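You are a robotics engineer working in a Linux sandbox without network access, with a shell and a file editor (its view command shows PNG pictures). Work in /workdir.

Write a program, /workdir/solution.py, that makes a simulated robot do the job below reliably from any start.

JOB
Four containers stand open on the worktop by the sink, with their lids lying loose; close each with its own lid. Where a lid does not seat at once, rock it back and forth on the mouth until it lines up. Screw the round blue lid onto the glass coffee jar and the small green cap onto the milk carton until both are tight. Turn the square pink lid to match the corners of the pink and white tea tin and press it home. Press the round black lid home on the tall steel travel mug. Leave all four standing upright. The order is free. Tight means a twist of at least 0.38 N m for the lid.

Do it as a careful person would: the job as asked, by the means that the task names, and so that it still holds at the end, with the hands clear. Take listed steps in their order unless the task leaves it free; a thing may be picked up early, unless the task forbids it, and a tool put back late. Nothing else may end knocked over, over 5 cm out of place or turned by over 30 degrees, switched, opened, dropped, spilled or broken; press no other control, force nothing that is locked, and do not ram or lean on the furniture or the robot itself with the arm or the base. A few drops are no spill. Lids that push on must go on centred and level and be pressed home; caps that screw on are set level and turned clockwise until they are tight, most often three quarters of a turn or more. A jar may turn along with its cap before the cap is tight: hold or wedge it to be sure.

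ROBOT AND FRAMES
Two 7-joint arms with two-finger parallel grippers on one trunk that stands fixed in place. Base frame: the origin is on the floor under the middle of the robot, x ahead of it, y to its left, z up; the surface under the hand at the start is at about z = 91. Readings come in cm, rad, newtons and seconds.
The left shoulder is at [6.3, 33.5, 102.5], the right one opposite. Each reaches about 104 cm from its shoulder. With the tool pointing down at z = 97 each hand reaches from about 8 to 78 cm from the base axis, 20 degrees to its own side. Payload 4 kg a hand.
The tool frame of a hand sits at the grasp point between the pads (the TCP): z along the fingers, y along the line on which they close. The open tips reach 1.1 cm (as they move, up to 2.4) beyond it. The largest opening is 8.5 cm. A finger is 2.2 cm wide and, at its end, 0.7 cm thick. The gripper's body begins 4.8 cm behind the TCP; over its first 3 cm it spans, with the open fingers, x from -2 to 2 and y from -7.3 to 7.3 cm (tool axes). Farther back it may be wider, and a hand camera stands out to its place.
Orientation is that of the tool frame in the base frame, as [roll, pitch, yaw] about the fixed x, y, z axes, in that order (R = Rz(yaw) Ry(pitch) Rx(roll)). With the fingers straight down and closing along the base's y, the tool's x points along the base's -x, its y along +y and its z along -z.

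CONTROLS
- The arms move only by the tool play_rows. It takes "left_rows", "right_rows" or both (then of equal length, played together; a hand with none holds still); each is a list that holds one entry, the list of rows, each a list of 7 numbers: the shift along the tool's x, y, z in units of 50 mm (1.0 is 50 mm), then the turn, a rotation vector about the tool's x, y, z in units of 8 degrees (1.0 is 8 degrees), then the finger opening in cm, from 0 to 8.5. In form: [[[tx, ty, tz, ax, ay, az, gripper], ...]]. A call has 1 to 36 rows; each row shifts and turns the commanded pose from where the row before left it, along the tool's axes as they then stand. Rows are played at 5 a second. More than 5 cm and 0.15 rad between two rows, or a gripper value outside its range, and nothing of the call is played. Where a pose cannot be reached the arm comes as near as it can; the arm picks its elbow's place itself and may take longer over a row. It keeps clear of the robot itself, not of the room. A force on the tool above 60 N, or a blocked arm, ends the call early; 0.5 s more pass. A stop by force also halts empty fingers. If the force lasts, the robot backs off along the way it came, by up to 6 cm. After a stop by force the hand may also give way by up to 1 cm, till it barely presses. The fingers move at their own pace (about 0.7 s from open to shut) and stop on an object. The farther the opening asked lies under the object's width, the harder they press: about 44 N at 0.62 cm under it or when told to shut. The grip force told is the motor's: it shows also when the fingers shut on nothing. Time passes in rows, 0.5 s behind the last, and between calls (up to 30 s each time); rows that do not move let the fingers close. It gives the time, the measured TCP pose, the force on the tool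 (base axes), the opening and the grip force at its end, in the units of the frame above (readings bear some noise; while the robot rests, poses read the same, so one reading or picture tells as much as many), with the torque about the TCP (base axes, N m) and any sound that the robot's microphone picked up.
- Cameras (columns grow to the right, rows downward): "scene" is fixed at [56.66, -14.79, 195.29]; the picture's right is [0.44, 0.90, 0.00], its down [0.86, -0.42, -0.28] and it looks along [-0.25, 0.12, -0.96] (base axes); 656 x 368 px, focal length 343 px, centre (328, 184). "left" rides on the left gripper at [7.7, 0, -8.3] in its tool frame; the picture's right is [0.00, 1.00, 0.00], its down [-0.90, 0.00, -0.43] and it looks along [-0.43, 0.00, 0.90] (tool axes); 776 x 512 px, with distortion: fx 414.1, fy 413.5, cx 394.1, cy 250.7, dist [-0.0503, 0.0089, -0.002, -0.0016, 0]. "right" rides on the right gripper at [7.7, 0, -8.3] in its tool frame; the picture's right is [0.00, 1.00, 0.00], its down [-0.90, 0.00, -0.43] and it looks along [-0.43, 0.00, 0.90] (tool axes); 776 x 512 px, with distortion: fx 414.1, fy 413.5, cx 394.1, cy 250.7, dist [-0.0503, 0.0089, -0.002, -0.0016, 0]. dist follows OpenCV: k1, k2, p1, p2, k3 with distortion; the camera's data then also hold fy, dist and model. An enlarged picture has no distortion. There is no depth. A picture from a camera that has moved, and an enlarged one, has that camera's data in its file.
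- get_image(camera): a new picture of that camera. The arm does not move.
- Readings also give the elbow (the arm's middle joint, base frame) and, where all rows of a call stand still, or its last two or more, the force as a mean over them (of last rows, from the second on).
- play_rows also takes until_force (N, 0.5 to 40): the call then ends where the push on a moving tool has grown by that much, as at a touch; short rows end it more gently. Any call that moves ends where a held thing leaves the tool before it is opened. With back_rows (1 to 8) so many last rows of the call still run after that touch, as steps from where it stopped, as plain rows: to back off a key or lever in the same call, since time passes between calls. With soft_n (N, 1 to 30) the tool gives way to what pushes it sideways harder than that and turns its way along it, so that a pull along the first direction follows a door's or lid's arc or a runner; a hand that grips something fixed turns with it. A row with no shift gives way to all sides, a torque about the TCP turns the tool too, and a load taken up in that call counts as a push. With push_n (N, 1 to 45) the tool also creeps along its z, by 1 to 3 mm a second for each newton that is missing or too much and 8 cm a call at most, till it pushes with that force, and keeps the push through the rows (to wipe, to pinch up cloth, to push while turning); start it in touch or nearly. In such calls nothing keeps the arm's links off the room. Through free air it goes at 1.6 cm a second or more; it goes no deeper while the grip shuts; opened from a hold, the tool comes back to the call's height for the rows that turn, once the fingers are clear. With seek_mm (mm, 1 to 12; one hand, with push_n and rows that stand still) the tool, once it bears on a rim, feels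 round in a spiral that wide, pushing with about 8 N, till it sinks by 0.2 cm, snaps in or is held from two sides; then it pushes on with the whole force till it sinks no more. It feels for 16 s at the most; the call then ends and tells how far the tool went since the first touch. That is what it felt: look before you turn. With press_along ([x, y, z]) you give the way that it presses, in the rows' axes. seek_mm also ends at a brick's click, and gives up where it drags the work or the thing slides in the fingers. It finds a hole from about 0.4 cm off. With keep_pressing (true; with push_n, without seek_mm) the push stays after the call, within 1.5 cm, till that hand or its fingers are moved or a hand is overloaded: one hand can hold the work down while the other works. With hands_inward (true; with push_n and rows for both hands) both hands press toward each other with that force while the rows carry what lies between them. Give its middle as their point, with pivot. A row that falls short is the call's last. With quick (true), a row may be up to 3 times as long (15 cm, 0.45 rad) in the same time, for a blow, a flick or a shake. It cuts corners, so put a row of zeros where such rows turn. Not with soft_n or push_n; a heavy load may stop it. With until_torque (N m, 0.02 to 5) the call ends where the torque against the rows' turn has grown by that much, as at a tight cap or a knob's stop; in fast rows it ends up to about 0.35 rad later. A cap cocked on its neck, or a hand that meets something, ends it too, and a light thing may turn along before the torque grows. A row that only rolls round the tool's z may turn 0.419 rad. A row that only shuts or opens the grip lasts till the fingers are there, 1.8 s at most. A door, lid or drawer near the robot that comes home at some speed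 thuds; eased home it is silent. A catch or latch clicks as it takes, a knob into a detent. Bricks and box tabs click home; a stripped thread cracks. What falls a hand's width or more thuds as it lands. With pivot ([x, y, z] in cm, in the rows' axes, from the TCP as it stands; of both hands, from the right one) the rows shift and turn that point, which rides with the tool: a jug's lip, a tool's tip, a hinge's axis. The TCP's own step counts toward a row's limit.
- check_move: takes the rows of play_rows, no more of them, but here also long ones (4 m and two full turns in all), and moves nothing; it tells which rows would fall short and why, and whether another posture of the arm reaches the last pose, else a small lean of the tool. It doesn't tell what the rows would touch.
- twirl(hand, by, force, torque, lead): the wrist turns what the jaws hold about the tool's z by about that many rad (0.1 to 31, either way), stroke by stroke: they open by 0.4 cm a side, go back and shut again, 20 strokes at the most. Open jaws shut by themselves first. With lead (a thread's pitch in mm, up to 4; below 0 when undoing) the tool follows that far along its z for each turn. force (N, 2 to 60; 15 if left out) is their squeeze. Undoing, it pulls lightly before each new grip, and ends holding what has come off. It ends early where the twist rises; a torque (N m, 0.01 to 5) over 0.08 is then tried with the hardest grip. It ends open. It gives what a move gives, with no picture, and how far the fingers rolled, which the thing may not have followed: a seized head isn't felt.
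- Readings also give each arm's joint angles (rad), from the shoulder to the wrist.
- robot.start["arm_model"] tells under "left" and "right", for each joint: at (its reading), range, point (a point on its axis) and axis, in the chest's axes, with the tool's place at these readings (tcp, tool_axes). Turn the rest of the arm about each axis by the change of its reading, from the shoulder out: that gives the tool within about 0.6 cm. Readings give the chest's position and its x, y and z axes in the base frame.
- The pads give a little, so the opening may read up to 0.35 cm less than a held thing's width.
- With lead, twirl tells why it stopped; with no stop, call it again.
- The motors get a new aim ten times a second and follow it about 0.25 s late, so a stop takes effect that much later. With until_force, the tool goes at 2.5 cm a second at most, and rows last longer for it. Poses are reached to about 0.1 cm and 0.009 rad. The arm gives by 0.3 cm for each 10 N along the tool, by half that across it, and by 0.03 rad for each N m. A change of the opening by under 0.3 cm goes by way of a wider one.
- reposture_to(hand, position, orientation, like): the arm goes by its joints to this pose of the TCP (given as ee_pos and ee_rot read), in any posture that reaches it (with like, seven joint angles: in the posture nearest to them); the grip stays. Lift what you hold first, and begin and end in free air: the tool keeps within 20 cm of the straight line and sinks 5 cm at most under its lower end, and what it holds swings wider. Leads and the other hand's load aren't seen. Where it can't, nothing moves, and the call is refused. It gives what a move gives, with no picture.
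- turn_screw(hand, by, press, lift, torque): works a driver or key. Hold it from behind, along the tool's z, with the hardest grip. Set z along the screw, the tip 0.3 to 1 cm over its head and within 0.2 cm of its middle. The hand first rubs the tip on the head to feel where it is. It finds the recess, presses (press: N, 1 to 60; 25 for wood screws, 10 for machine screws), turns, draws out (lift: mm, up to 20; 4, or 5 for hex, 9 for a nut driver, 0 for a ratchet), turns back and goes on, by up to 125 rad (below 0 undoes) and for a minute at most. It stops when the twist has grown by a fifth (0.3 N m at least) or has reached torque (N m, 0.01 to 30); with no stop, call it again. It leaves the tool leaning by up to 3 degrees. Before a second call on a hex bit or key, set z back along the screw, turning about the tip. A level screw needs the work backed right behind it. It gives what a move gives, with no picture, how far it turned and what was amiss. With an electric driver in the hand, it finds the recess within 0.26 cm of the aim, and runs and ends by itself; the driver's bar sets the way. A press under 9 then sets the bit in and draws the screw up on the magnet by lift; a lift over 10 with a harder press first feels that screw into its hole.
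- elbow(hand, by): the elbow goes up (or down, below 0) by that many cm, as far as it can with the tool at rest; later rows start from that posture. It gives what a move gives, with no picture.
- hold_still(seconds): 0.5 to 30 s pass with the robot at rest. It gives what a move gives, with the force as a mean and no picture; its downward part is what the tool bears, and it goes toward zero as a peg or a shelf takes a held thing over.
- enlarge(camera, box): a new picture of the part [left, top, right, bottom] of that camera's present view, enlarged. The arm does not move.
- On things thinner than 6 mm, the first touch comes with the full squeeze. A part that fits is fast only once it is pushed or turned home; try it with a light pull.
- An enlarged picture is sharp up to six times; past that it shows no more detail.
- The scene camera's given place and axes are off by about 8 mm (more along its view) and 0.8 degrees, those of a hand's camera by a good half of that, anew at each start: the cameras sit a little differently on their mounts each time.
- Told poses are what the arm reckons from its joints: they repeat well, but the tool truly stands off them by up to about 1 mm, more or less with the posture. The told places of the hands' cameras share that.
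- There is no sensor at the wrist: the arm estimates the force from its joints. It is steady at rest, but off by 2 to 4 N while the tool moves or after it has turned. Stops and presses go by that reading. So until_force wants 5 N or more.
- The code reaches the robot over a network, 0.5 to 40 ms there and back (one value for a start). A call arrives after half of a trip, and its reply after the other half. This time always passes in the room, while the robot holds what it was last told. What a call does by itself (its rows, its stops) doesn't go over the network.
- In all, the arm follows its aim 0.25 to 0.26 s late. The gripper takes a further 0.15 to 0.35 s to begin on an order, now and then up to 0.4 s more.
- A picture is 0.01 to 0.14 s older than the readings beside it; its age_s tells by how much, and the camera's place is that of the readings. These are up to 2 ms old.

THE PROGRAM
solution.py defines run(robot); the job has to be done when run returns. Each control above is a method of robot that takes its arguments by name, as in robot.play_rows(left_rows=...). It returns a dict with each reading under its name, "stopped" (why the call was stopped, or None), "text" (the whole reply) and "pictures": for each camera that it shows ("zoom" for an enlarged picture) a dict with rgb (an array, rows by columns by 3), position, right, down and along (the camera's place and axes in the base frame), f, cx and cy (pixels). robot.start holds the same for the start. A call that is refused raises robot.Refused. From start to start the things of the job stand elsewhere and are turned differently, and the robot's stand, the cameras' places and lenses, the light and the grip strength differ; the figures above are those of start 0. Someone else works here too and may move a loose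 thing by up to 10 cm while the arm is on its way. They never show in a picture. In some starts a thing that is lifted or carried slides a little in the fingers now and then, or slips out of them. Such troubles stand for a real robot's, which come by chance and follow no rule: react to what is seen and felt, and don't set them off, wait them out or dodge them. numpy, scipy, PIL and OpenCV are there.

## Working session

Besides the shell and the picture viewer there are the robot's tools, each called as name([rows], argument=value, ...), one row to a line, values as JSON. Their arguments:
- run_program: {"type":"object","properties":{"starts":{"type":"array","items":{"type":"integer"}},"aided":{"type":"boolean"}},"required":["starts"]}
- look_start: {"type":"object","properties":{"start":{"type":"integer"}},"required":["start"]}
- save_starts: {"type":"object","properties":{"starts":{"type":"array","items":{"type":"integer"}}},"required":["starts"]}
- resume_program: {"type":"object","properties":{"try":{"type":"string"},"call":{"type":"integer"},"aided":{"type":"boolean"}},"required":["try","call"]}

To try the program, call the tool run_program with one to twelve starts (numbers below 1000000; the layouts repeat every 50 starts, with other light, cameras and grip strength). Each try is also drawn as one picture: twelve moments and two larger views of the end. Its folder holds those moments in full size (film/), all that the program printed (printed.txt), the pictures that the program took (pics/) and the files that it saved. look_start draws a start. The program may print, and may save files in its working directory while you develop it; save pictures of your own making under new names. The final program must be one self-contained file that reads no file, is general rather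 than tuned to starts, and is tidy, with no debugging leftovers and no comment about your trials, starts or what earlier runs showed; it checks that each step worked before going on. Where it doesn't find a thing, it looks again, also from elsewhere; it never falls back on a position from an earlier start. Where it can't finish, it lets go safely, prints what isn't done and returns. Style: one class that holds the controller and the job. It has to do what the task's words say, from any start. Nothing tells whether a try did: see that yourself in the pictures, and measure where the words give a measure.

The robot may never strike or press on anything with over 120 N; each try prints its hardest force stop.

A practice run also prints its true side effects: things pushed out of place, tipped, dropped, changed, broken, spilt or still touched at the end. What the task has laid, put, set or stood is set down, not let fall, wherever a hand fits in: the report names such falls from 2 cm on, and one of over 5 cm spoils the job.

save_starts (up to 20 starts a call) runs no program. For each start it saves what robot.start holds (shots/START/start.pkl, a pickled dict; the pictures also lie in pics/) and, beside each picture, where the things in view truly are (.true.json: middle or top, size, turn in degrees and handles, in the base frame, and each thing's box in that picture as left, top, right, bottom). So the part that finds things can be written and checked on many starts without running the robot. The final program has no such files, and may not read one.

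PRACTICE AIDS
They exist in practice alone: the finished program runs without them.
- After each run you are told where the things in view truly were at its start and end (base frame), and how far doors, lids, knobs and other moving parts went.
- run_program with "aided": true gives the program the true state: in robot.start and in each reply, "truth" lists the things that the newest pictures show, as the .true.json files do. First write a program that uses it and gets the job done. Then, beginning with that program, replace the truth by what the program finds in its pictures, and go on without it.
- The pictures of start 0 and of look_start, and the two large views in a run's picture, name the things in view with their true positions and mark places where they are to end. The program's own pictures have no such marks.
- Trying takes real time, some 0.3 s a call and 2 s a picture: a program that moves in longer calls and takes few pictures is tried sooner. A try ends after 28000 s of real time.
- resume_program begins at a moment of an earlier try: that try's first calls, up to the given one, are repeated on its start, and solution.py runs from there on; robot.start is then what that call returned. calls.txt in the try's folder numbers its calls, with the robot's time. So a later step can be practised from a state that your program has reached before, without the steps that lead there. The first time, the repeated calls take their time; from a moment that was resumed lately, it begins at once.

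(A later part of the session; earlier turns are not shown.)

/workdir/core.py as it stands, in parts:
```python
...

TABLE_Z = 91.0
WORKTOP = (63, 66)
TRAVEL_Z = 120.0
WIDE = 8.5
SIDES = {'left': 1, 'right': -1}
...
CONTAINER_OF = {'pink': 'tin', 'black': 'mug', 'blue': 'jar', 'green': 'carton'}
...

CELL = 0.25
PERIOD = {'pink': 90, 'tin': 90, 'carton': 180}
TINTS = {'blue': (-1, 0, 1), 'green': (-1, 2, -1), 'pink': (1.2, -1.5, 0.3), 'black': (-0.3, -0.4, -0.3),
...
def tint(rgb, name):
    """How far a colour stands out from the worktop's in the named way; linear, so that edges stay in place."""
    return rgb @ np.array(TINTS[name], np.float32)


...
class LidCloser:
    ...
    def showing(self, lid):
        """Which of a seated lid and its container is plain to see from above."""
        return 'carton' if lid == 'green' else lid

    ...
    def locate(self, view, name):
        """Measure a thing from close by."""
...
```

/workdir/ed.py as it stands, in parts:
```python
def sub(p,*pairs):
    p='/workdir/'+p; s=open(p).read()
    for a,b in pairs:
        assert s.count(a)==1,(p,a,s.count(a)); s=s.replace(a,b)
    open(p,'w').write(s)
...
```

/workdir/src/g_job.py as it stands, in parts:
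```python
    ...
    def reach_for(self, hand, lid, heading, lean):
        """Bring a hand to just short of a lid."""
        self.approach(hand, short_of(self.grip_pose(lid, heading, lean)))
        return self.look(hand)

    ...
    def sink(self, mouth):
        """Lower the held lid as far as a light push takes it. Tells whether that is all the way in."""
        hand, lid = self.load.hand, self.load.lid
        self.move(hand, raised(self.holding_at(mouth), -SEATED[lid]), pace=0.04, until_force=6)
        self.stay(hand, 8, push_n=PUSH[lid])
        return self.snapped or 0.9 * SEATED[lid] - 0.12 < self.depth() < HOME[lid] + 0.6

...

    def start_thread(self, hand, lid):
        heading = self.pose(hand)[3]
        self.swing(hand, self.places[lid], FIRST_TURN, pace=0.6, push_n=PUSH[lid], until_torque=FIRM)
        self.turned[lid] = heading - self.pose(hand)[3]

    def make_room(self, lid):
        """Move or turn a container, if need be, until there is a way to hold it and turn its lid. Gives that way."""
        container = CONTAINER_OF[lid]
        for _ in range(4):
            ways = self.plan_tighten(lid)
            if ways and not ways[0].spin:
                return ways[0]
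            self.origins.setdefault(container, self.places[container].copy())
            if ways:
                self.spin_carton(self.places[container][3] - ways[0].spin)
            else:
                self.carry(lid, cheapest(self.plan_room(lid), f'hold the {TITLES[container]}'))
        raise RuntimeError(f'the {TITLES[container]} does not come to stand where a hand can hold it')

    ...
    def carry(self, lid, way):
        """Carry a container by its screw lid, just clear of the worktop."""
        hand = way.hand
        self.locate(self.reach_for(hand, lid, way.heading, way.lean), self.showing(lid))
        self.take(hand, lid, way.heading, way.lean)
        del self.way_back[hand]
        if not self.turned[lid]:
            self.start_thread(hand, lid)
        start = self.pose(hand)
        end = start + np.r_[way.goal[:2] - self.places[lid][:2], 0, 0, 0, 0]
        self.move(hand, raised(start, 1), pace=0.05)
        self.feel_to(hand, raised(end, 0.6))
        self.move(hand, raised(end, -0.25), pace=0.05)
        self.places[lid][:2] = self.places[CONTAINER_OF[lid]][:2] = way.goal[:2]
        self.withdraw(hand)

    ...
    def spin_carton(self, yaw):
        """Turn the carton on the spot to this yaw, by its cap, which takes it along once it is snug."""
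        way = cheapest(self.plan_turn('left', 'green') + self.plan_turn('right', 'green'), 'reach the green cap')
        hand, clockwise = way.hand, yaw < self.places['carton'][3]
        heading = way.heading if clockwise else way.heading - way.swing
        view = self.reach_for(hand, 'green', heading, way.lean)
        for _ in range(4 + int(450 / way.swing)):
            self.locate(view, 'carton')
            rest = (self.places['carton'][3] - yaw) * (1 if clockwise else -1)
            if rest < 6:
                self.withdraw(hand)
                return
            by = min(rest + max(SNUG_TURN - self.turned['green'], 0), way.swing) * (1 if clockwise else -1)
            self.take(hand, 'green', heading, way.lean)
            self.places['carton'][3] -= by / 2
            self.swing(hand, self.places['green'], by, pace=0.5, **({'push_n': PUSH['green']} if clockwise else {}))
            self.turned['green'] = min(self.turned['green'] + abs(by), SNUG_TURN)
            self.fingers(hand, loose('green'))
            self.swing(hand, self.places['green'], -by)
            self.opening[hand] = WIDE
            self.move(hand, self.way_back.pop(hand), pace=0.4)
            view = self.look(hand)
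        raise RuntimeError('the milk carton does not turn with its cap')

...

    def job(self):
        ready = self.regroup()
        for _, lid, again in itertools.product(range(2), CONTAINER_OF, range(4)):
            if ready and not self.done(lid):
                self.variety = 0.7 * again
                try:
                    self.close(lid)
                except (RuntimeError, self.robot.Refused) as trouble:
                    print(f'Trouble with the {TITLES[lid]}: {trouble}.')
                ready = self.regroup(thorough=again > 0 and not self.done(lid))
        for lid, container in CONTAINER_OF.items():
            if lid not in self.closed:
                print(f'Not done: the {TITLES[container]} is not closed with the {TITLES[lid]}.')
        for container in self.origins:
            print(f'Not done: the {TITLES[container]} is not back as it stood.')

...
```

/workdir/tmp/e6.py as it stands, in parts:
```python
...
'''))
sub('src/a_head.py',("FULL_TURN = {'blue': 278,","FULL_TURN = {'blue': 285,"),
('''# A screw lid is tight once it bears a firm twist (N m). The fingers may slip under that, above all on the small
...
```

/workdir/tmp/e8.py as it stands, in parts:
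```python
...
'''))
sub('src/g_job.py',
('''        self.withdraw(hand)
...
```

```bash
cd /workdir && grep -n "PLAN\|SHIFT\|Trouble\|NOTE.*carton" runs/028_start58/log.txt | cut -c1-150 | tail -32; cat src/b_arm.py src/e_plan.py
```

```text
64:Trouble with the pink lid: the tea tin is not where it was.
170:SHIFT ['black'] [ 8.32 -1.33]
176:Trouble with the black lid: the black lid has been moved.
269:SHIFT ['jar'] [-1.09  3.7 ]
275:Trouble with the blue lid: the coffee jar has been moved.
337:SHIFT ['jar', 'blue'] [-8.75 -0.6 ]
338:PLAN left [-100.    0.   87.    7.] 112.5 15.0 75.0 spin 0 4.5
347:Trouble with the blue lid: the blue lid is not where it was.
392:PLAN left [-30.   0.  80.   7.] -10.0 15.0 40.0 spin 0 5.5
530:SHIFT ['carton'] [-4.91  2.83]
554:NOTE glance carton [ 77.34   0.08  91.   120.  ] err [ 0.04  0.08  0.   -1.  ]
555:Trouble with the green cap: the milk carton has been moved.
616:NOTE locate carton [ 77.27  -0.01  91.   120.87] err [-0.03 -0.01 -0.   -0.13]
627:SHIFT ['carton', 'green'] [-9.78  0.64]
628:PLAN right [ 0.  0. 75. 16.] -40.0 40.0 40.0 spin 45 7.8
633:NOTE glance carton [ 77.23  -0.13  91.   120.  ] err [-0.07 -0.13 -0.   -1.  ]
634:Trouble with the green cap: the milk carton has been moved.
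680:PLAN left [-180.     0.    88.     7.5] 35.0 40.0 40.0 spin 15 6.9
688:NOTE locate carton [ 77.27  -0.06  91.   120.73] err [-0.03 -0.06 -0.   -0.27]
706:NOTE locate carton [ 77.25  -0.05  91.   120.78] err [-0.05 -0.05  0.   -0.22]
720:NOTE locate carton [ 77.29  -0.07  91.   120.76] err [-0.01 -0.07  0.   -0.24]
737:NOTE locate carton [ 77.31  -0.07  91.   120.6 ] err [-0.09 -0.07  0.   -0.4 ]
756:NOTE locate carton [ 77.33  -0.08  91.   120.51] err [-0.07 -0.08  0.    0.51]
772:NOTE locate carton [ 77.33  -0.13  91.   120.42] err [-0.07 -0.03  0.    0.42]
788:NOTE locate carton [ 77.33  -0.19  91.   113.38] err [-0.07 -0.09  0.    0.38]
803:NOTE locate carton [ 77.43  -0.31  91.   105.27] err [-0.07 -0.11  0.    0.27]
805:PLAN left [-180.    0.   88.   10.] 50.0 40.0 40.0 spin 0 5.2
813:NOTE locate carton [ 77.47  -0.22  91.   104.62] err [-0.03 -0.02  0.   -0.38]
825:NOTE locate carton [ 77.5   -0.32  91.   103.81] err [-0.   -0.12  0.   -1.19]
888:NOTE locate carton [ 77.41  -0.23  91.   100.8 ] err [ 0.01 -0.03  0.   -0.2 ]
900:NOTE locate carton [ 77.38  -0.21  91.   120.48] err [-0.02 -0.01 -0.   -0.52]
910:NOTE locate carton [ 77.39  -0.28  91.   120.63] err [-0.01 -0.08  0.   -0.37]


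# ---------------------------------------------------------------- poses and arm geometry

def tool_axes(pose):
    """The tool's axes, as columns, for one pose or a stack of them."""
    turn = Rotation.from_euler('ZXY', pose[..., [3, 5, 4]] * [1, 1, -1], degrees=True)
    return turn.as_matrix() * [1, -1, -1]


def level_axes(yaw):
    return Rotation.from_euler('z', yaw, degrees=True).as_matrix()


def pose_of(position, axes, heading):
    """The pose of a tool frame, with its heading wound as near as may be to the given one."""
    turn, bank, lean = Rotation.from_matrix(axes * [1, -1, -1]).as_euler('ZXY', degrees=True)
    return np.r_[position, heading + wrapped(turn - heading), -lean, bank]


def wrapped(angle, period=360):
    return (angle + period / 2) % period - period / 2


def shifted(pose, offset):
    """The pose moved by an offset in its own axes."""
    moved = np.array(pose, float)
    moved[..., :3] += np.einsum('...ij,...j->...i', tool_axes(moved), offset)
    return moved


def raised(pose, by):
    return pose + np.array([0, 0, by, 0, 0, 0])


def aloft(pose):
    """The pose lifted to where the hand passes over everything on the worktop."""
    high = np.array(pose, float)
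    high[..., 2] = np.maximum(high[..., 2], TRAVEL_Z)
    return high


def short_of(grip):
    """The pose from which a hand has a last look at a lid before it goes for this grip."""
    return raised(shifted(grip, [0, 0, -5]), 2)


def posed(point, heading, lean, offset, bank=0):
    """The pose with these angles that has its tool point `offset` at `point`."""
    return shifted(np.stack(np.broadcast_arrays(*point[:3], heading, lean, bank), -1), -np.asarray(offset))


def swung(pose, centre, by):
    """The pose turned clockwise about the upright line through `centre`."""
    turned = np.array(pose, float)
    arm = (turned[..., 0] - centre[0] + 1j * (turned[..., 1] - centre[1])) * np.exp(-1j * np.radians(by))
    turned[..., 0], turned[..., 1] = centre[0] + arm.real, centre[1] + arm.imag
    turned[..., 3] -= by
    return turned


def eased(rows):
    """Shares of a way that takes so many rows at full speed, with a soft start and stop."""
    count = int(rows) + 3
    speed = np.minimum(np.minimum(np.arange(1, count + 1), np.arange(count, 0, -1)), 3)
    return np.cumsum(speed) / speed.sum()


def loose(lid):
    """The opening that just passes a lid."""
    return min(WIDE, 2 * BULK[lid][0] + 1.4)


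def tip_reach(opening):
    """How far the fingertips stand beyond the TCP."""
    return np.sqrt(5.715 ** 2 - (opening / 2 - 0.54) ** 2) - 3.25


def point_under_tips(opening, lean, gap):
    """The tool point that lies `gap` under the lowest part of the leaning fingertips."""
    sin, cos = np.sin(np.radians(lean)), np.cos(np.radians(lean))
    across = -0.77 * np.clip(np.divide(lean, 30), -1, 1)
    drop = gap + (1.1 - abs(across)) * abs(sin)
    return np.stack([across - drop * sin, 0 * sin, tip_reach(opening) + drop * cos], -1)


def grip_point(lid, lean):
    """Where the foot of a held lid belongs, in the tool's axes."""
    return point_under_tips(2 * BULK[lid][0], lean, GRIP_RISE[lid])


def sight_point(distance):
    """A tool point that the camera sees past whatever the fingers hold."""
    return np.array([7.7, 0, -8.3]) + np.multiply.outer(distance, [-0.14, 0, 0.99])


def arm_frames(arm, joints):
    """TCPs, tool axes, joint points and joint axes for a stack of joint readings."""
    turn = np.tile(np.eye(3), (len(joints), 1, 1))
    shift = np.tile(arm.chest, (len(joints), 1))
    points, axes = [], []
    for point, axis, angle in zip(arm.point, arm.axis, (joints - arm.at).T[:, :, None, None]):
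        points.append(turn @ point + shift)
        axes.append(turn @ axis)
        cross = np.cross(np.eye(3), axis / np.linalg.norm(axis))
        turn = turn @ (np.eye(3) + np.sin(angle) * cross + (1 - np.cos(angle)) * (cross @ cross))
        shift = points[-1] - turn @ point
    return turn @ arm.tcp + shift, turn @ arm.tool_axes.T, np.stack(points, 1), np.stack(axes, 1)


def follow(arm, joints, position, axes):
    """Least joint motion to nearby tool frames: the new joints, what is still missing, and the joint points."""
    for _ in range(3):
        tcp, now, points, spins = arm_frames(arm, joints)
        miss = np.c_[(position - tcp) / 30, np.cross(now, axes, axis=1).sum(2) / 2]
        rates = np.concatenate([np.cross(spins, tcp[:, None] - points) / 30, spins], 2)
        step = rates @ np.linalg.solve(rates.transpose(0, 2, 1) @ rates + 1e-3 * np.eye(6), miss[..., None])
        joints = np.clip(joints + step[..., 0], *arm.range.T)
    return joints, 30 * np.linalg.norm(miss, axis=1), points


def hand_balls(opening):
    """Balls [x, y, z, radius] in the tool's axes: those meant to touch the work, and the rest of the hand."""
    half, tip = opening / 2, tip_reach(opening)
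    pads = [(0, side * (half + 0.4), tip - back, 1.2) for side in (1, -1) for back in (1.0, 2.8)]
    body = [(0, 0, -10.5, 3.9), (0, 0, -14, 4.0), (0, 0, -18, 4.1), (0, 0, -22, 4.3), (0, 0, -26.5, 4.6),
            (0, 0, -31, 5.3), (8.3, 0, -9.5, 2.1), (5.7, 0, -15, 2.7), (-3.6, 0, -9.7, 2.3)]
    for side in (1, -1):
        body += [(0, side * (half + 1.2), tip - 4.9, 2.0), (0, side * (4.4 + 0.18 * half), tip - 8.5, 2.1),
                 (0, side * 1.8, -7.2, 2.4), (5.5, side * 3, -15, 2.6)]
    return np.array(pads), np.array(body)


def link_balls(points):
    """Balls along the upper arm and the forearm, for stacks of joint points."""
    shoulder, elbow, wrist = points[:, 1], points[:, 3], points[:, 5]
    centres = np.concatenate([np.linspace(elbow, shoulder, 6)[:4], np.linspace(elbow, wrist, 6)[1:5]])
    return np.concatenate([centres, np.full((*centres.shape[:2], 1), 5.3)], 2).transpose(1, 0, 2)


def carried(balls, position, axes):
    """Balls given in a stack of frames, in the base frame."""
    centres = position[:, None] + balls[:, :3] @ axes.transpose(0, 2, 1)
    return np.concatenate([centres, np.broadcast_to(balls[:, 3:], (*centres.shape[:2], 1))], 2)


def outline(half_x, half_y, corner, count):
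    """Points evenly along a rounded rectangle, and their outward normals."""
    angles = np.linspace(0.001, 2 * np.pi + 0.001, 241)
    normals = np.c_[np.cos(angles), np.sin(angles)]
    points = np.sign(normals) * [half_x - corner, half_y - corner] + corner * normals
    along = np.r_[0, np.cumsum(np.linalg.norm(np.diff(points, axis=0), axis=1))]
    even = (np.arange(count) + 0.5) * along[-1] / count
    both = np.stack([np.interp(even, along, column) for column in np.c_[points, normals].T], 1)
    return both[:, :2], both[:, 2:]


def lid_balls(lid):
    half, _, corner, height = BULK[lid]
    ball = height / 2
    ring = outline(half - ball, half - ball, corner - ball, 12)[0]
    return np.c_[ring, np.full((12, 2), ball)]


def box_gap(balls, boxes):
    """Least gap between each set of balls and the boxes [x, y, yaw, half x, half y, corner, bottom, top]."""
    gap = np.full(len(balls), 99.0)
    for x, y, yaw, half_x, half_y, corner, bottom, top in boxes:
        flat = (balls[..., 0] - x + 1j * (balls[..., 1] - y)) * np.exp(-1j * np.radians(yaw))
        aside = np.hypot(np.maximum(abs(flat.real) - half_x + corner, 0),
                         np.maximum(abs(flat.imag) - half_y + corner, 0)) - corner
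        above = np.maximum(balls[..., 2] - top, bottom - balls[..., 2])
        gap = np.minimum(gap, (np.hypot(np.maximum(aside, 0), np.maximum(above, 0)) - balls[..., 3]).min(1))
    return gap


def ball_gap(balls, others):
    """Least gap between each set of balls and one other set."""
    centres, rest = balls[..., :3], others[:, :3]
    squares = (centres ** 2).sum(-1)[..., None] + (rest ** 2).sum(-1) - 2 * centres @ rest.T
    return (np.sqrt(np.maximum(squares, 0)) - balls[..., 3:] - others[:, 3]).min((-1, -2))


def choices(*values):
    """Every combination of the values, as one array for each."""
    return np.array(list(itertools.product(*values)), float).T


def ranked(cost, **columns):
    """The variants that have a finite cost, the cheapest first, each with its entry of every column."""
    return [SimpleNamespace(cost=cost[i], **{name: column[i] for name, column in columns.items()})
            for i in np.argsort(cost) if np.isfinite(cost[i])]


def cheapest(ways, task):
    if not ways:
        raise RuntimeError(f'there is no way to {task}')
    return min(ways, key=lambda way: way.cost)


def stage(pose, opening, near=(), load=None, about=None):
    """A leg of a planned motion.

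    `near` names the things that the pads may touch on it, `load` is a held lid with its grip point,
    and `about` is the centre of a leg that swings rather than goes straight.
    """
    return SimpleNamespace(pose=pose, opening=opening, near=near, load=load, about=about)

    # ------------------------------------------------------------ planning

    def boxes(self, names):
        """The named things as boxes."""
        boxes = []
        for name in names:
            x, y, z, yaw = self.places[name]
            half_x, half_y, corner, height = BULK[name]
            boxes.append((x, y, yaw, half_x, half_y, corner, z, z + height))
            if name == 'soap':
                boxes.append((x - 3.7, y, 0, 3.8, 0.8, 0.5, z + 17, z + 20))
        return boxes

    def fixtures(self):
        """The two walls, the tap and the robot's own posts, as boxes."""
        back, left = self.corner
        return [(back + 49, 0, 0, 50, 200, 0, 0, 300), (0, left + 105, 0, 200, 50, 0, 0, 300),
                (back - 13, left - 93, 0, 14, 6, 2, 0, 135), (-6, 0, 0, 4, 4, 4, 0, 200),
                (6, 33, 0, 7, 7, 7, 0, 108), (6, -33, 0, 7, 7, 7, 0, 108)]

    def margin(self, places):
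        """How far these places are from the nearest edge of the worktop."""
        return np.minimum(self.corner - places[:, :2], places[:, :2] - self.corner + WORKTOP).min(1)

    def arm_balls(self, hand, joints, opening=WIDE):
        """A whole arm as balls, for a stack of joint readings."""
        tcp, axes, points, _ = arm_frames(self.arms[hand], np.atleast_2d(joints))
        return np.concatenate([carried(np.vstack(hand_balls(opening)), tcp, axes), link_balls(points)], 1)

    def rehearse(self, hand, stages, start=None):
        """Follow many variants of a motion on the arm model.

        Gives the cost of each (infinite where it is out of reach or touches something) and the joint
        readings at the end of each stage. `start` is a stack of poses with their joint readings. The other
        arm stays where it is, unless it carries a lid: then it will have made way.
        """
        arm, count = self.arms[hand], max(len(np.atleast_2d(leg.pose)) for leg in stages)
        pose, joints = start or (self.pose(hand), self.joints(hand))
        pose, joints = pose + np.zeros((count, 6)), joints + np.zeros((count, 7))
        other = self.arm_balls(OTHER[hand], PARKED_JOINTS if self.loaded(OTHER[hand]) else self.joints(OTHER[hand]))[0]
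        room, slack, travel, ends = np.full(count, 9.0), np.ones(count), np.zeros(count), []
        live = np.arange(count)
        for leg in stages:
            goal = leg.pose + np.zeros((count, 6))
            pads, body = hand_balls(leg.opening)
            near = self.boxes(name for name in self.places if name in leg.near)
            far = self.boxes(name for name in self.places if name not in leg.near) + self.fixtures()
            low = min(pose[:, 2].min(), goal[:, 2].min()) < TRAVEL_Z
            steps = 1 + int((abs(goal - pose)[live] / ([2.5 if low else 5] * 3 + [12] * 3)).max(initial=0))
            for part in np.arange(1, steps + 1) / steps:
                if not len(live):
                    break
                change = (goal - pose)[live] * part
                now = pose[live] + change if leg.about is None else swung(pose[live], leg.about, -change[:, 3])
                axes = tool_axes(now)
                moved, miss, points = follow(arm, joints[live], now[:, :3], axes)
                travel[live] += np.linalg.norm(moved - joints[live], axis=1)
                joints[live] = moved
                tips = carried(pads, now[:, :3], axes)
                rest = np.concatenate([carried(body, now[:, :3], axes), link_balls(points)], 1)
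                if leg.load:
                    foot = shifted(now, (leg.load[1] + np.zeros((count, 3)))[live]) * [1, 1, 1, 1, 0, 0]
                    load = carried(lid_balls(leg.load[0]), foot[:, :3], tool_axes(foot) * [1, -1, -1])
                    tips = np.concatenate([tips, load], 1)
                whole = np.concatenate([tips, rest], 1)
                room[live] = np.min([room[live], box_gap(whole, far), ball_gap(whole, other) - 0.5,
                                     2 * ((rest[..., 2] - rest[..., 3]).min(1) - TABLE_Z - 0.3)], 0)
                free = np.minimum(moved - arm.range[:, 0] - [0, 0, 0, 0.2, 0, 0, 0], arm.range[:, 1] - moved)
                slack[live] = np.minimum(slack[live], free.min(1))
                live = live[(miss < 0.3) & (room[live] > 0.3) & (slack[live] > 0.03) & (box_gap(rest, near) > 0)]
            pose = goal
            ends.append(joints.copy())
        cost = np.full(count, np.inf)
        cost[live] = 5 * np.exp(-room[live] / 1.2) + 3 * np.exp(-slack[live] / 0.15) + 0.05 * travel[live]
        return cost + self.variety * self.random.random(count), ends

    def plan_set(self, lid):
        """Ways to pick a lid up. The direct ones lead on to its container in the same grip."""
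        place, ways = self.places[lid], []
        headings = place[3] % 90 + np.arange(-270, 181, 90) if lid == 'pink' else np.arange(-180, 181, 15)
        lean, heading = choices([0, 12, 22, 32, 42, 52], headings)
        grip = posed(place, heading, lean, grip_point(lid, lean))
        before, opening = short_of(grip), loose(lid)
        for hand in SIDES:
            cost, ends = self.rehearse(hand, [
                stage(aloft(before), WIDE), stage(before, WIDE), stage(grip, opening, [lid]),
                stage(aloft(grip), opening, [lid])])
            best = [min(np.flatnonzero(lean == value), key=cost.__getitem__) for value in np.unique(lean)]
            best = np.array([index for index in best if np.isfinite(cost[index])])
            if len(best):
                onward = np.full(len(best), DETOUR)
                for way in self.plan_put(hand, lid, grip_point(lid, lean[best]), aloft(grip[best]), ends[-1][best]):
                    onward[way.index] = min(onward[way.index], way.cost)
                ways += ranked(cost[best] + onward + (lean[best] / 40) ** 2, hand=[hand] * len(best),
                               heading=heading[best], lean=lean[best], direct=onward < DETOUR)
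        return ways

    def plan_put(self, hand, lid, feet, poses, joints):
        """Ways to bring a lid onto its container, from several poses that hold it by the tool points `feet`."""
        container = CONTAINER_OF[lid]
        mouth, opening = self.mouth(container), loose(lid)
        headings = mouth[3] % 90 + np.arange(-270, 181, 90) if lid == 'pink' else np.arange(-150, 151, 15)
        index, heading, distance = choices(range(len(poses)), headings, [20, 25, 31])
        index = index.astype(int)
        lean, load, near = poses[index, 4], (lid, feet[index]), [lid, container]
        look = posed(mouth, heading, lean, sight_point(distance))
        hover = raised(posed(mouth, heading, lean, feet[index]), 1.5)
        seat = raised(hover, -1.5 - HOME[lid])
        turned = swung(seat, mouth, FIRST_TURN * (lid == 'green'))
        cost, _ = self.rehearse(hand, [
            stage(aloft(look), opening, [lid], load), stage(look, opening, [lid], load),
            stage(hover, opening, near, load), stage(seat, opening, near, load),
            stage(turned, opening, near, about=mouth), stage(aloft(turned), opening, near)],
            (poses[index], joints[index]))
        cost += 0.06 * (distance - 20) + np.where(look[:, 2] > hover[:, 2] + 0.5, 0, np.inf)
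        return ranked(cost, index=index, heading=heading, distance=distance)

    def plan_down(self):
        """Ways to set the held lid down on free worktop: where it can go on to its container, if may be."""
        lid, (back, left) = self.load.lid, self.corner
        x, y, heading = choices(back - np.arange(32, 53, 5), left - np.arange(11, 56, 4), np.arange(-90, 91, 45))
        pose = posed([x, y, TABLE_Z], heading, self.holding_at(np.zeros(4))[4], self.load.foot)
        cost, _ = self.rehearse(self.load.hand, [stage(goal, loose(lid), load=(lid, self.load.foot))
                                                 for goal in (aloft(pose), pose)])
        place = np.c_[x, y, np.full(len(x), TABLE_Z), heading]
        room = box_gap(place[:, None] * [1, 1, 1, 0], self.boxes(self.places))
        aside = abs(y - self.places[CONTAINER_OF[lid]][1])
        ways, tried = ranked(cost + 8 * np.exp(-room / 5) + 0.12 * aside, pose=pose, place=place), []
        for way in ways:
            if len(tried) < 8 and all(np.linalg.norm((way.place - spot)[:2]) > 7 for spot in tried):
                self.places[lid] = way.place
                direct = any(onward.direct for onward in self.plan_set(lid))
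                tried.append(self.places.pop(lid))
                if direct:
                    return [way]
        return ways

    def plan_tip(self, lid):
        """Ways to tip a standing lid over onto free worktop with a fingertip, top up if may be."""
        place, (half, _, _, height), ways = self.places[lid], BULK[lid], []
        turn, heading, lean = choices([180, 0], np.arange(-135, 136, 22.5), [0, 20, 40])
        push = np.c_[np.cos(np.radians(place[3] + turn)), np.sin(np.radians(place[3] + turn))]
        start, end = (posed([*(place[:2] + ahead * push).T, TABLE_Z + 1.55 * half], heading, lean,
                            point_under_tips(0.5, lean, 0)) for ahead in (-height / 2 - 2.8, 0.3 * half))
        landing = np.c_[place[:2] + (half + height / 2) * push, np.tile([TABLE_Z, 0], (len(push), 1))]
        room = np.minimum(box_gap(landing[:, None], self.boxes(set(self.places) - {lid})), self.margin(landing))
        for hand in SIDES:
            cost, _ = self.rehearse(hand, [stage(pose, 0.5, [lid]) for pose in (aloft(start), start, end)])
            ways += ranked(cost + 2 * (turn == 0) + 12 * np.exp((half - room) / 2),
                           hand=[hand] * len(cost), start=start, end=end)
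        return ways

    def plan_handover(self):
        """Ways for the free hand to take the held lid from its other side, the best first."""
        giver, lid = self.load.hand, self.load.lid
        side, lean = SIDES[giver], self.holding_at(np.zeros(4))[4]
        x, y, z, turn, bank = choices([38, 48, 58], [-8, 0, 8], [124, 134], [-25, 0, 25], [-65, -45, -25, 25, 45, 65])
        foot = self.load.foot + BULK[lid][3] * self.load.axes[:, 2]
        give = posed([x, y, z], turn - 90 * side, 90 + lean, foot, bank)
        take = posed([x, y, z], turn + 90 * side, 90, grip_point(lid, 0), 90 * np.sign(bank) - bank)
        cost = (self.rehearse(giver, [stage(give, WIDE), stage(shifted(give, [0, 0, -7]), WIDE)])[0]
                + self.rehearse(OTHER[giver], [stage(shifted(take, [0, 0, -8]), WIDE), stage(take, WIDE)])[0])
        return ranked(cost, give=give, take=take)

    def hold_poses(self, container, side, roll, lean, height):
        """The poses that lead a hand to a container from the direction `side`: over it, before it and round it."""
        place = self.places[container]
        side = side + (place[3] if container == 'carton' else 0)
        short = 2.9 if container == 'carton' else np.maximum(0.072 * (73 - abs(lean)), 0)
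        spots = [place[0] + 1j * place[1] - np.exp(1j * np.radians(side)) * (short + back) for back in (3, 3, 0)]
        return [posed([spot.real, spot.imag, TABLE_Z + rise], side + roll, lean, np.zeros(3))
                for spot, rise in zip(spots, (BULK[container][3] + 5, height, height))]

    def plan_hold(self, hand, lid, turns):
        """Ways to hold a container with this hand that leave room for one of the other hand's `turns`."""
        container = CONTAINER_OF[lid]
        if container == 'jar':
            sides = np.arange(-140, 141, 10)
            holds = np.c_[choices(sides, [0], [56, 64, 73, 80, 87], [7, 10]),
                          choices(sides, [180, -180], [-56, -68], [10])]
        else:
            sides = np.array([-180, 0]) - self.places[container][3] // 180 * 180
            holds = np.c_[choices(sides, [0], [62, 75, 88], [7.5, 10, 13, 16]),
                          choices(sides, [180, -180], [-48, -60, -75], [10, 13, 16])]
        poses, (_, _, lean, height) = self.hold_poses(container, *holds), holds
        cost, ends = self.rehearse(hand, [stage(pose, WIDE, [container, lid]) for pose in (aloft(poses[0]), *poses)])
        cost += 0.03 * height + 1.0 * (lean < 0) + 0.1 * np.maximum(73 - abs(lean), 0) * (container == 'jar')
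        swept, turn_cost = np.array([turn.swept for turn in turns]), np.array([turn.cost for turn in turns])
        ways = ranked(cost, hold=holds.T, joints=ends[-1])[:60]
        for way in ways:
            room = ball_gap(swept, self.arm_balls(hand, way.joints)[0])
            costs = turn_cost + np.where(room > 1, 9 * np.exp(-room / 1.4), np.inf)
            way.hand, way.turn, way.cost = hand, turns[costs.argmin()], way.cost + costs.min()
        return [way for way in ways if np.isfinite(way.cost)]

    def plan_tighten(self, lid):
        """Ways to hold a container and turn its lid, the best first. The carton may have to `spin` for them."""
        place, ways = self.places[CONTAINER_OF[lid]], []
        yaw = place[3]
        for hand in SIDES:
            turns = self.plan_turn(OTHER[hand], lid)
            for spin in range(0, 180 if lid == 'green' else 1, 15) if turns else ():
                place[3] = yaw - spin
                for way in self.plan_hold(hand, lid, turns):
                    way.spin, way.cost = spin, way.cost + 2.0 * (spin > 0) + spin / 120
                    ways.append(way)
            place[3] = yaw
        return sorted(ways, key=lambda way: way.cost)

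    def plan_room(self, lid):
        """Ways to carry a container that is hemmed in to a spot nearby where it can be held."""
        container, places = CONTAINER_OF[lid], self.places
        steps = choices(np.arange(-16, 17, 4), np.arange(-16, 17, 4), [0], [0]).T
        hull = np.pad(hull_points(container, places[container]), [(0, 0), (0, 1)])
        others = self.boxes(set(places) - {lid, container})
        gaps = np.array([box_gap(hull + part * steps[:, None], others) for part in np.linspace(0.1, 1, 10)])
        free = (gaps.min(0) > 0.7) & (self.margin(places[container] + steps) > 7)
        cost = np.where(free, 0.15 * np.linalg.norm(steps, axis=1) - np.minimum(gaps[-1], 9), np.inf)
        for spot in ranked(cost, step=steps)[:16]:
            self.places = {**places, **{name: places[name] + spot.step for name in (lid, container)}}
            holds, self.places = self.plan_tighten(lid), places
            ways = holds and self.plan_carry(lid, places[container] + spot.step)
            if ways:
                return ways
        return []

    def plan_carry(self, lid, goal):
        """Ways to carry a container by its screw lid to a place nearby, after a first turn if it has had none."""
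        place, opening, near, ways = self.places[lid], loose(lid), [lid, CONTAINER_OF[lid]], []
        lean, heading = choices([0, 15, 28, 40, 52], np.arange(-135, 136, 15))
        grip = posed(place, heading, lean, grip_point(lid, lean))
        before, start = short_of(grip), swung(grip, place, 0 if self.turned[lid] else FIRST_TURN)
        end = start + np.r_[(goal - place)[:2], 0, 0, 0, 0]
        for hand in SIDES:
            cost, _ = self.rehearse(hand, [
                stage(aloft(before), WIDE), stage(before, WIDE), stage(grip, opening, near),
                stage(start, opening, near, about=place), stage(end, opening, near), stage(aloft(end), opening, near)])
            ways += ranked(cost + (lean / 40) ** 2, hand=[hand] * len(cost), heading=heading, lean=lean,
                           goal=[goal] * len(cost))
        return ways

    def plan_turn(self, hand, lid):
        """Ways to grip a lid that sits on its container and swing it clockwise, the best first."""
        place, opening, near = self.places[lid], loose(lid), [lid, CONTAINER_OF[lid]]
        lean, middle, swing = choices([0, 15, 28, 40, 52, 64, 76], np.arange(-135, 136, 15), [120, 75, 40])
        grip = posed(place, middle + swing / 2, lean, grip_point(lid, lean))
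        before = short_of(grip)
        cost, ends = self.rehearse(hand, [
            stage(aloft(before), WIDE), stage(before, WIDE), stage(grip, opening, near),
            *[stage(swung(grip, place, swing * part), opening, near, about=place) for part in (0.25, 0.5, 0.75, 1)]])
        cost += (lean / 55) ** 2 + 60 / swing
        swept = np.concatenate([self.arm_balls(hand, joints, opening) for joints in ends], 1)
        return ranked(cost, hand=[hand] * len(cost), heading=grip[:, 3], lean=lean, swing=swing, swept=swept)

    def mouth(self, container):
        return self.places[container] + [0, 0, BULK[container][3], 0]

    def grip_pose(self, lid, heading, lean):
        place = self.places[lid]
        square = wrapped(place[3] - heading, PERIOD[lid]) if lid in PERIOD else 0
        return posed(place, heading + square, lean, grip_point(lid, lean))

    def holding_at(self, place):
        """The pose that holds the load level at a place."""
        axes = level_axes(place[3]) @ self.load.axes.T
        return pose_of(place[:3] - axes @ self.load.foot, axes, place[3])
```

```bash
cd /workdir && cat src/c_see.py
```

```text
# ---------------------------------------------------------------- pictures

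def worktop_colour(pictures):
    """The colour of the pale surfaces that fill most of these pictures."""
    pixels = np.concatenate([picture['rgb'][:320:4, ::4].reshape(-1, 3) for picture in pictures]).astype(np.float32)
    low, high = np.percentile(pixels.sum(1), [35, 80])
    return np.maximum(np.median(pixels[(pixels.sum(1) >= low) & (pixels.sum(1) <= high)], axis=0), 10)


def view_of(picture, position, axes, white):
    """A picture without distortion, scaled so that the worktop is about 1, with its camera's frame."""
    lens = np.array([[picture['f'], 0, picture['cx']], [0, picture.get('fy', picture['f']), picture['cy']], [0, 0, 1]])
    rgb = cv2.undistort(np.asarray(picture['rgb'], np.float32), lens, np.asarray(picture.get('dist', np.zeros(5))))
    rgb /= white
    rgb /= max(np.percentile(rgb[::4, ::4, 1], 70), 0.2)
    clear = np.pad(np.ones(np.subtract(rgb.shape[:2], 6), np.float32), 3)
    return SimpleNamespace(rgb=rgb, lens=lens, position=position, axes=axes, clear=clear)


def reframed(view, origin, axes):
    """A view as seen from a frame in which its present frame has this origin and these axes."""
    return SimpleNamespace(rgb=view.rgb, lens=view.lens, position=origin + axes @ view.position,
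                           axes=axes @ view.axes, clear=view.clear)


def project(view, points):
    local = (points - view.position) @ view.axes @ view.lens.T
    return local[..., :2] / np.maximum(local[..., 2:], 1e-3)


def cover(view, points):
    """Mark the part of a view that lies behind the hull of these points as not seen."""
    if ((points - view.position) @ view.axes[:, 2]).min() > 1:
        cv2.fillConvexPoly(view.clear, cv2.convexHull(project(view, points).astype(np.int32)), 0)


def finger_blocks(opening):
    """Corners of the blocks that hold the fingers and their links, in the tool's axes."""
    half, tip = opening / 2, tip_reach(opening)
    blocks = [choices([-1.2, 1.2], [half - 0.1, half + 0.9], [tip + 0.1, tip - 4]),
              choices([-1.0, 1.0], [half, half + 1.5], [tip - 0.5, tip - 4]),
              choices([-2.1, 2.1], [max(half - 1.5, 0), half + 3.3], [tip - 4, tip - 8])]
    return [block.T * [1, side, 1] for block in blocks for side in (1, -1)]


def tint(rgb, name):
    """How far a colour stands out from the worktop's in the named way; linear, so that edges stay in place."""
    return rgb @ np.array(TINTS[name], np.float32)


def coloured(rgb, name):
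    """From 0 to 1, how surely each pixel has the named colour."""
    red, green, blue = np.moveaxis(rgb / (rgb.max(-1, keepdims=True) + 0.05), -1, 0)
    excess = {'black': lambda: 0.4 * (0.75 - rgb.max(-1)) - 0.5 * np.maximum(green - red - 0.1, 0),
              'blue': lambda: np.minimum(blue - red - 0.15, blue - green),
              'green': lambda: green - np.maximum(red, blue) - 0.1,
              'pink': lambda: np.minimum(red - green - 0.08, blue - green + 0.08),
              'brown': lambda: np.minimum(red - blue - 0.03, 0.8 - rgb.max(-1)),
              'yellow': lambda: np.minimum(red, green) - blue - 0.35,
              'lime': lambda: np.minimum(green - blue - 0.08, 0.25 - 2 * abs(green - red - 0.12))}[name]()
    return np.clip(excess / 0.1, 0, 1)


def overhead(view, height, origin, shape):
    """A view as it maps onto a level grid at this height (rows along x), and where it is clear."""
    grid = np.c_[[0, CELL, 0], [CELL, 0, 0], np.r_[origin, height] - view.position]
    blur = 0.35 * CELL * view.lens[0, 0] / max(view.position[2] - height, 15)
    warp = dict(M=view.lens @ view.axes.T @ grid, dsize=shape[::-1], flags=cv2.INTER_LINEAR | cv2.WARP_INVERSE_MAP)
    rows, columns = np.indices(shape, np.float32)
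    ahead = warp['M'][2, 0] * columns + warp['M'][2, 1] * rows + warp['M'][2, 2] > 5
    away = np.stack([grid[0, 2] + CELL * rows, grid[1, 2] + CELL * columns], -1)
    steep = np.linalg.norm(away, axis=-1) < -2.2 * grid[2, 2]
    clear = cv2.erode(cv2.warpPerspective(view.clear, **warp), np.ones((3, 3))) * (ahead & steep)
    return cv2.warpPerspective(cv2.GaussianBlur(view.rgb, (0, 0), blur), **warp), clear, away


def find(views, name, foot_z, low, high, taken=()):
    """Search between two corners for a thing by its outlines and colour: its likeliest place and a score up to 1.

    Spots near the places `taken` by other things are left out.
    """
    origin, look = np.subtract(low, 6), LOOKS[name]
    shape = tuple(int(cells) for cells in (np.subtract(high, low) + 12) / CELL + 1)
    yaws = np.arange(0, PERIOD.get(name, 1), 6)
    scores = np.zeros((len(yaws), *shape))
    for colour, half_x, half_y, corner, far_z, near_z in look.outlines:
        field, seen = np.zeros((*shape, 2), np.float32), np.zeros(shape, np.float32)
        for view, (side, height) in itertools.product(views, [(1, far_z), (-1, near_z)]):
            rgb, clear, away = overhead(view, foot_z + height, origin, shape)
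            image = cv2.GaussianBlur(tint(rgb, colour), (0, 0), 0.7)
            outward = -np.stack(np.gradient(image), -1)
            outward /= np.sqrt((outward ** 2).sum(-1, keepdims=True) + 0.03 ** 2)
            if colour == 'line':
                across, along = outward[..., 0], outward[..., 1]
                field += np.stack([across ** 2 - along ** 2, 2 * across * along], -1) * clear[..., None] / 2
            else:
                field += outward * (clear * (side * (outward * away).sum(-1) > 0))[..., None]
            seen += clear / 2
        points, normals = (pair @ [1, 1j] for pair in outline(half_x, half_y, corner, 160))
        for score, turn in zip(scores, np.exp(1j * np.radians(yaws))):
            cells = np.round(points * turn / CELL) + 24 + 24j
            facing = (normals * turn) ** (2 if colour == 'line' else 1)
            kernels = np.zeros((49, 49, 3), np.float32)
            np.add.at(kernels, (cells.real.astype(int), cells.imag.astype(int)),
                      np.c_[facing.real, facing.imag, np.ones(160)] / 160)
            match = sum(cv2.filter2D(field[..., k], -1, kernels[..., k]) for k in (0, 1))
            score += match / np.maximum(cv2.filter2D(seen, -1, kernels[..., 2]), min(0.7 * len(views), 1.2))
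    colour, radius, height = look.patch
    maps = [overhead(view, foot_z + height, origin, shape) for view in views]
    size = (2 * int(radius / CELL) + 1,) * 2
    share = (cv2.blur(sum(coloured(rgb, colour) * clear for rgb, clear, _ in maps), size)
             / (cv2.blur(sum(clear for _, clear, _ in maps), size) + 0.01))
    scores *= np.clip(share / 0.35, 0, 1) / len(look.outlines)
    spots = np.moveaxis(np.indices(shape), 0, -1) * CELL + origin
    scores *= ((spots >= low) & (spots <= high)).all(-1)
    for place, distance in taken:
        scores *= np.linalg.norm(spots - place[:2], axis=-1) > distance
    best = np.unravel_index(scores.argmax(), scores.shape)
    return np.r_[spots[best[1:]], foot_z, yaws[best[0]]], scores[best]


def spots_of(places, name):
    """For each of these other things, its place and how near the named thing can come to it."""
    return [(place, BULK[other][1] + BULK[name][1] - 1) for other, place in places.items()]


def find_corner(views):
    """The x of the worktop's back edge and the y of its left edge."""
    origin, shape = np.array([20.0, -30.0]), (340, 340)
    steps, seen = np.zeros((2, *shape)), np.zeros(shape)
    for view in views:
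        rgb, clear, _ = overhead(view, TABLE_Z, origin, shape)
        slope = np.array(np.gradient(cv2.GaussianBlur(tint(rgb, 'black'), (0, 0), 0.7)))
        along = np.array([cv2.blur(slope[0], (25, 1)), cv2.blur(slope[1], (1, 25))])
        steps += np.minimum([abs(along[0]) / 0.02, along[1] / 0.05], 1) * clear
        seen += clear
    back = steps[0].sum(1) / (seen.sum(1) + 100)
    left = steps[1].sum(0) / (seen.sum(0) + 100)
    return origin + CELL * np.array([180 + back[180:].argmax(), 160 + left[160:].argmax()])


def sample(image, pixels):
    return map_coordinates(image, [pixels[..., 1], pixels[..., 0]], order=1, mode='nearest')


def leftward(view, points, tangents):
    """Unit steps in the picture to the left of these edges."""
    along = project(view, points + 0.01 * tangents) - project(view, points)
    return along[:, ::-1] * [1, -1] / (np.linalg.norm(along, axis=1, keepdims=True) + 1e-9)


def edge_scores(view, field, points, tangents, shifts):
    """For each shift, the share of these edges that it lays on steps of `field` that rise to their left."""
    left, pixels = 2 * leftward(view, points, tangents), project(view, points + shifts[:, None])
    soft = cv2.GaussianBlur(field, (0, 0), 1.5)
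    steps = np.tanh((sample(soft, pixels + left) - sample(soft, pixels - left)) / 0.25)
    return (steps * sample(view.clear, pixels)).mean(1)


def fit_edges(view, field, edges, position, axes, give, reaches):
    """Move a rigid model until its edges lie on those of the picture.

    `edges(position, axes)` gives points and tangents in the model's frame; `field` is higher on the
    left of a tangent. `give` is how far each of the six freedoms is likely to be off.
    Gives the new position and axes, and the share of the edges that was found.
    """
    def frame(change):
        return position + change[:3], Rotation.from_rotvec(change[3:], degrees=True).as_matrix() @ axes

    def pixels(change, points):
        origin, turn = frame(change)
        return project(view, origin + points @ turn.T)

    change = np.zeros(6)
    for reach in reaches:
        origin, turn = frame(change)
        points, tangents = edges(origin, turn)
        start, left = pixels(change, points), leftward(view, origin + points @ turn.T, tangents @ turn.T)
        along = left[:, ::-1] * [-1, 1]
        steps = np.arange(-reach - 3, reach + 3.01, 0.125)
        lines = start[:, None] + left[:, None] * steps[:, None]
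        profiles = np.mean([sample(field, lines + aside * along[:, None]) for aside in (-1.5, 0, 1.5)], 0)
        slopes = 8 * gaussian_filter1d(profiles, 8, order=1, axis=1)
        peaks = (slopes >= np.roll(slopes, 1, 1)) & (slopes >= np.roll(slopes, -1, 1)) & (abs(steps) <= reach)
        merit = peaks * slopes * np.exp(-0.7 * (steps / reach) ** 2)
        found = start + left * steps[merit.argmax(1), None]
        seen = sample(view.clear, found) > 0.99
        weight = np.clip(merit.max(1) / 0.03 - 0.2, 0, 1) * seen

        def misses(change):
            return ((pixels(change, points) - found) * left).sum(1)

        def residuals(change):
            miss = misses(change)
            return np.r_[weight * miss / np.sqrt(1 + (miss / (0.3 * reach)) ** 2), change / give]

        change = least_squares(residuals, change, x_scale=give, max_nfev=25).x
    return *frame(change), np.sum((weight > 0.2) & (abs(misses(change)) < 1.3)) / max(seen.sum(), 0.6 * len(seen))


def ring(half_x, half_y, corner, height, count=80):
    """Points round a level rounded rectangle, and their counterclockwise tangents."""
    points, normals = outline(half_x, half_y, corner, count)
    return np.c_[points, np.full(count, height)], np.c_[-normals[:, 1], normals[:, 0], np.zeros(count)]


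def hull_points(name, place):
    """Points round the foot and the top of a thing at a place."""
    *size, height = BULK[name]
    return place[:3] + np.vstack([ring(*size, level)[0] for level in (0, height)]) @ level_axes(place[3]).T


def silhouette(view, lid, position, axes):
    """Points and tangents, in a lid's own frame, along the outline that it shows in a view."""
    points = np.vstack([ring(edge[0], *edge, 96)[0] for edge in PROFILES[lid]])
    pixels = project(view, position + points @ axes.T).astype(np.float32)
    hull = cv2.convexHull(pixels, clockwise=True, returnPoints=False)[:, 0]
    hull = np.r_[hull, hull[0]]
    along = np.r_[0, np.cumsum(np.linalg.norm(np.diff(pixels[hull], axis=0), axis=1))]
    part, index = np.modf(np.interp((np.arange(140) + 0.5) * along[-1] / 140, along, np.arange(len(hull))))
    tangents = np.diff(points[hull], axis=0)[index.astype(int)]
    return points[hull[index.astype(int)]] + part[:, None] * tangents, tangents


def rim_edges(container):
    """Points and tangents round a container's mouth, in its own frame."""
    rings = [(ring(*edge), sign) for *edge, sign in RIMS[container][1]]
    return np.vstack([edge[0] for edge, _ in rings]), np.vstack([edge[1] * sign for edge, sign in rings])


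def fit_place(view, name, place, free_height=False, colour=None):
    """Measure a lid or a mouth that is within 1 cm of a place: its exact place, and the share of its edges found."""
    def edges(position, axes):
        return rim_edges(name) if name in RIMS else silhouette(view, name, position, axes)

    field, fits = tint(view.rgb, colour or (RIMS[name][0] if name in RIMS else name)), []
    shifts = choices(np.arange(-1, 1.01, 0.08), np.arange(-1, 1.01, 0.08),
                     np.arange(-1.2, 0.7, 0.3) if free_height else [0]).T
    give = np.array([1, 1, 1 if free_height else 0.001, 0.01, 0.01, 10 if name in PERIOD else 0.01])
    for yaw in place[3] + np.array([0, -7, 7] if name in PERIOD else [0]):
        axes = level_axes(yaw)
        points, tangents = edges(place[:3], axes)
        shift = shifts[edge_scores(view, field, place[:3] + points @ axes.T, tangents @ axes.T, shifts).argmax()]
        position, axes, share = fit_edges(view, field, edges, place[:3] + shift, axes, give, (4, 3, 2))
        fits.append((np.r_[position, np.degrees(np.arctan2(axes[1, 0], axes[0, 0]))], share))
    return max(fits, key=lambda fit: fit[1])


def find_on_edge(views, lid, near):
    """The middle of a lid that stands on its edge near a place, and the yaw of its axis; None if it lies flat."""
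    def match(middle, axes, shifts):
        foot, scores = middle - height / 2 * axes[:, 2], np.zeros(len(shifts))
        for view, field in zip(views, fields):
            points, tangents = silhouette(view, lid, foot, axes)
            scores += edge_scores(view, field, foot + points[::2] @ axes.T, tangents[::2] @ axes.T, shifts)
        return scores.max(), middle + shifts[scores.argmax()]

    half, _, _, height = BULK[lid]
    views = [view for view in views if sample(view.clear, project(view, near[None, :3]))[0]]
    fields = [tint(view.rgb, lid) for view in views]
    shifts = choices(*[np.arange(-half - 0.5, half + 0.5, 0.16)] * 2, [0]).T
    flat = match(near[:3] + [0, 0, height / 2], level_axes(near[3]), shifts / 4)[0]
    (score, middle), yaw = max(((match(np.r_[near[:2], TABLE_Z + half], level_axes(yaw)[:, [1, 2, 0]], shifts), yaw)
                                for yaw in range(0, 360, 7)), key=lambda hit: hit[0][0])
    return np.r_[middle, yaw] if score > flat else None


def capped(views, mouth):
    """Whether the carton's white spout is covered by the green cap."""
    pixels = [project(view, mouth[:3] + ring(1, 1, 1, 0)[0]) for view in views]
    return sum((sample(view.clear, at) * (sample(coloured(view.rgb, 'green'), at) - 0.5)).sum()
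               for view, at in zip(views, pixels)) > 0


def upside_down(view, lid, place):
    """Whether a lid lies on its back.

    Then its inner wall shows as a dark ring, or as one of deeper colour in the glossy pink lid. The black lid
    has its dark ring on top instead.
    """
    rim, light = ring(*BULK[lid])[0] @ level_axes(place[3]).T, view.rgb.max(-1)
    field = view.rgb.min(-1) / (light + 0.01) if lid == 'pink' else light
    rings = [sample(field, project(view, place[:3] + rim * [part, part, 1])) for part in np.linspace(0.1, 0.85, 16)]
    if lid == 'pink':
        return np.percentile(rings[14:], 25) < 0.85 * np.percentile(rings[:13], 25)
    shades = np.median(rings, axis=1)
    return (shades[10:14].min() < 0.76 * np.median(shades[:10])) != (lid == 'black')


def pad_edges(opening):
    """Points and tangents on the edges of both finger pads, dark on the left as the hand's camera sees them."""
    inner, tip = opening / 2, tip_reach(opening)
    lines = [((-1.1, inner, tip - 0.5), (-1.1, inner, tip - 3.5), 14), ((0.7, inner, tip), (-0.7, inner, tip), 8),
             ((0.9, inner + 0.6, tip - 0.07), (0.9, inner + 0.15, tip - 0.07), 4),
             ((1.1, inner + 0.156, tip - 3.5), (1.1, inner + 0.156, tip - 0.5), 8),
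             ((1.1, inner + 0.673, tip - 1.4), (1.1, inner + 0.673, tip - 3.5), 8),
             ((1.1, inner + 0.6, tip - 3.75), (1.1, inner + 0.25, tip - 3.75), 3)]
    points = np.vstack([np.linspace(*line) for line in lines])
    tangents = np.vstack([np.tile(np.subtract(end, start), (count, 1)) for start, end, count in lines])
    return np.vstack([points, points * [1, -1, 1]]), np.vstack([tangents, tangents * [-1, 1, -1]])


def fit_mount(pictures, opening):
    """The true place and axes of a hand's camera in the tool frame, from how it sees the open fingers."""
    told, axes = np.array([7.7, 0, -8.3]), np.array([[0, -0.9028, -0.43], [1, 0, 0], [0, -0.43, 0.9028]])
    views = [view_of(picture, np.zeros(3), axes, worktop_colour(pictures)) for picture in pictures]
    field = np.mean([tint(view.rgb, 'black') for view in views], 0)
    points, tangents = pad_edges(opening)
    points = points - told
    shifts = choices(*[np.arange(-1.7, 1.71, 0.1)] * 3).T
    shift = shifts[edge_scores(views[0], -0.2 * np.log(0.1 - field), points, tangents, shifts).argmax()]
    shift, turn, share = fit_edges(views[0], field, lambda *_: (points, tangents), shift, np.eye(3),
                                   np.full(6, 5.0), (5, 3, 2, 2))
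    return told - turn.T @ shift, turn.T @ axes, share
```

```bash
cd /workdir && cat ed.py && python - <<'E'
from ed import *
sub('src/g_job.py',
("""            self.origins.setdefault(container, self.places[container].copy())
            if ways:""","""            if ways:"""),
("""        hand = way.hand
        self.locate(self.reach_for(hand, lid, way.heading, way.lean), self.showing(lid))
""","""        hand, container = way.hand, CONTAINER_OF[lid]
        self.locate(self.reach_for(hand, lid, way.heading, way.lean), self.showing(lid))
        self.origins.setdefault(container, self.places[container].copy())
"""),
("self.places[lid][:2] = self.places[CONTAINER_OF[lid]][:2] = way.goal[:2]","self.places[lid][:2] = self.places[container][:2] = way.goal[:2]"),
("""            self.locate(view, 'carton')
""","""            self.locate(view, 'carton')
            self.origins.setdefault('carton', self.places['carton'].copy())
"""),
("""    def start_thread(self, hand, lid):
""","""    def start_thread(self, hand, lid):
        \"\"\"Give a gripped screw lid its first turn.\"\"\"
"""),
("""    def job(self):
""","""    def job(self):
        \"\"\"Close one container after the other, with a few attempts at each, and tell what is left undone.\"\"\"
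"""),
)
sub('src/a_head.py',
("""TABLE_Z = 91.0
WORKTOP = (63, 66)
TRAVEL_Z = 120.0
""","""# The worktop's height, and its depth and width from its far left corner to the sink.
TABLE_Z = 91.0
WORKTOP = (63, 66)

TRAVEL_Z = 120.0
"""),
("""CELL = 0.25
PERIOD""","""# The grid of a search, the turn after which a thing looks the same again, and the RGB weights of each tint.
CELL = 0.25
PERIOD"""))
E
./build.sh; cp core.py solution.py; python -m pyflakes solution.py 2>&1 | head; python -c "import solution"; awk 'length>120' solution.py; wc -l solution.py; grep -n -i "start \|trial\|debug\|earlier\|run " solution.py | grep '#\|"""'
```

```text
def sub(p,*pairs):
    p='/workdir/'+p; s=open(p).read()
    for a,b in pairs:
        assert s.count(a)==1,(p,a,s.count(a)); s=s.replace(a,b)
    open(p,'w').write(s)
def between(p,a,b,new):
    p='/workdir/'+p; s=open(p).read(); i=s.index(a); j=s.index(b,i+1) if b else len(s); open(p,'w').write(s[:i]+new+s[j:])
1594 core.py
python3.13: No module named pyflakes
1594 solution.py
171:    """Shares of a way that takes so many rows at full speed, with a soft start and stop."""
```

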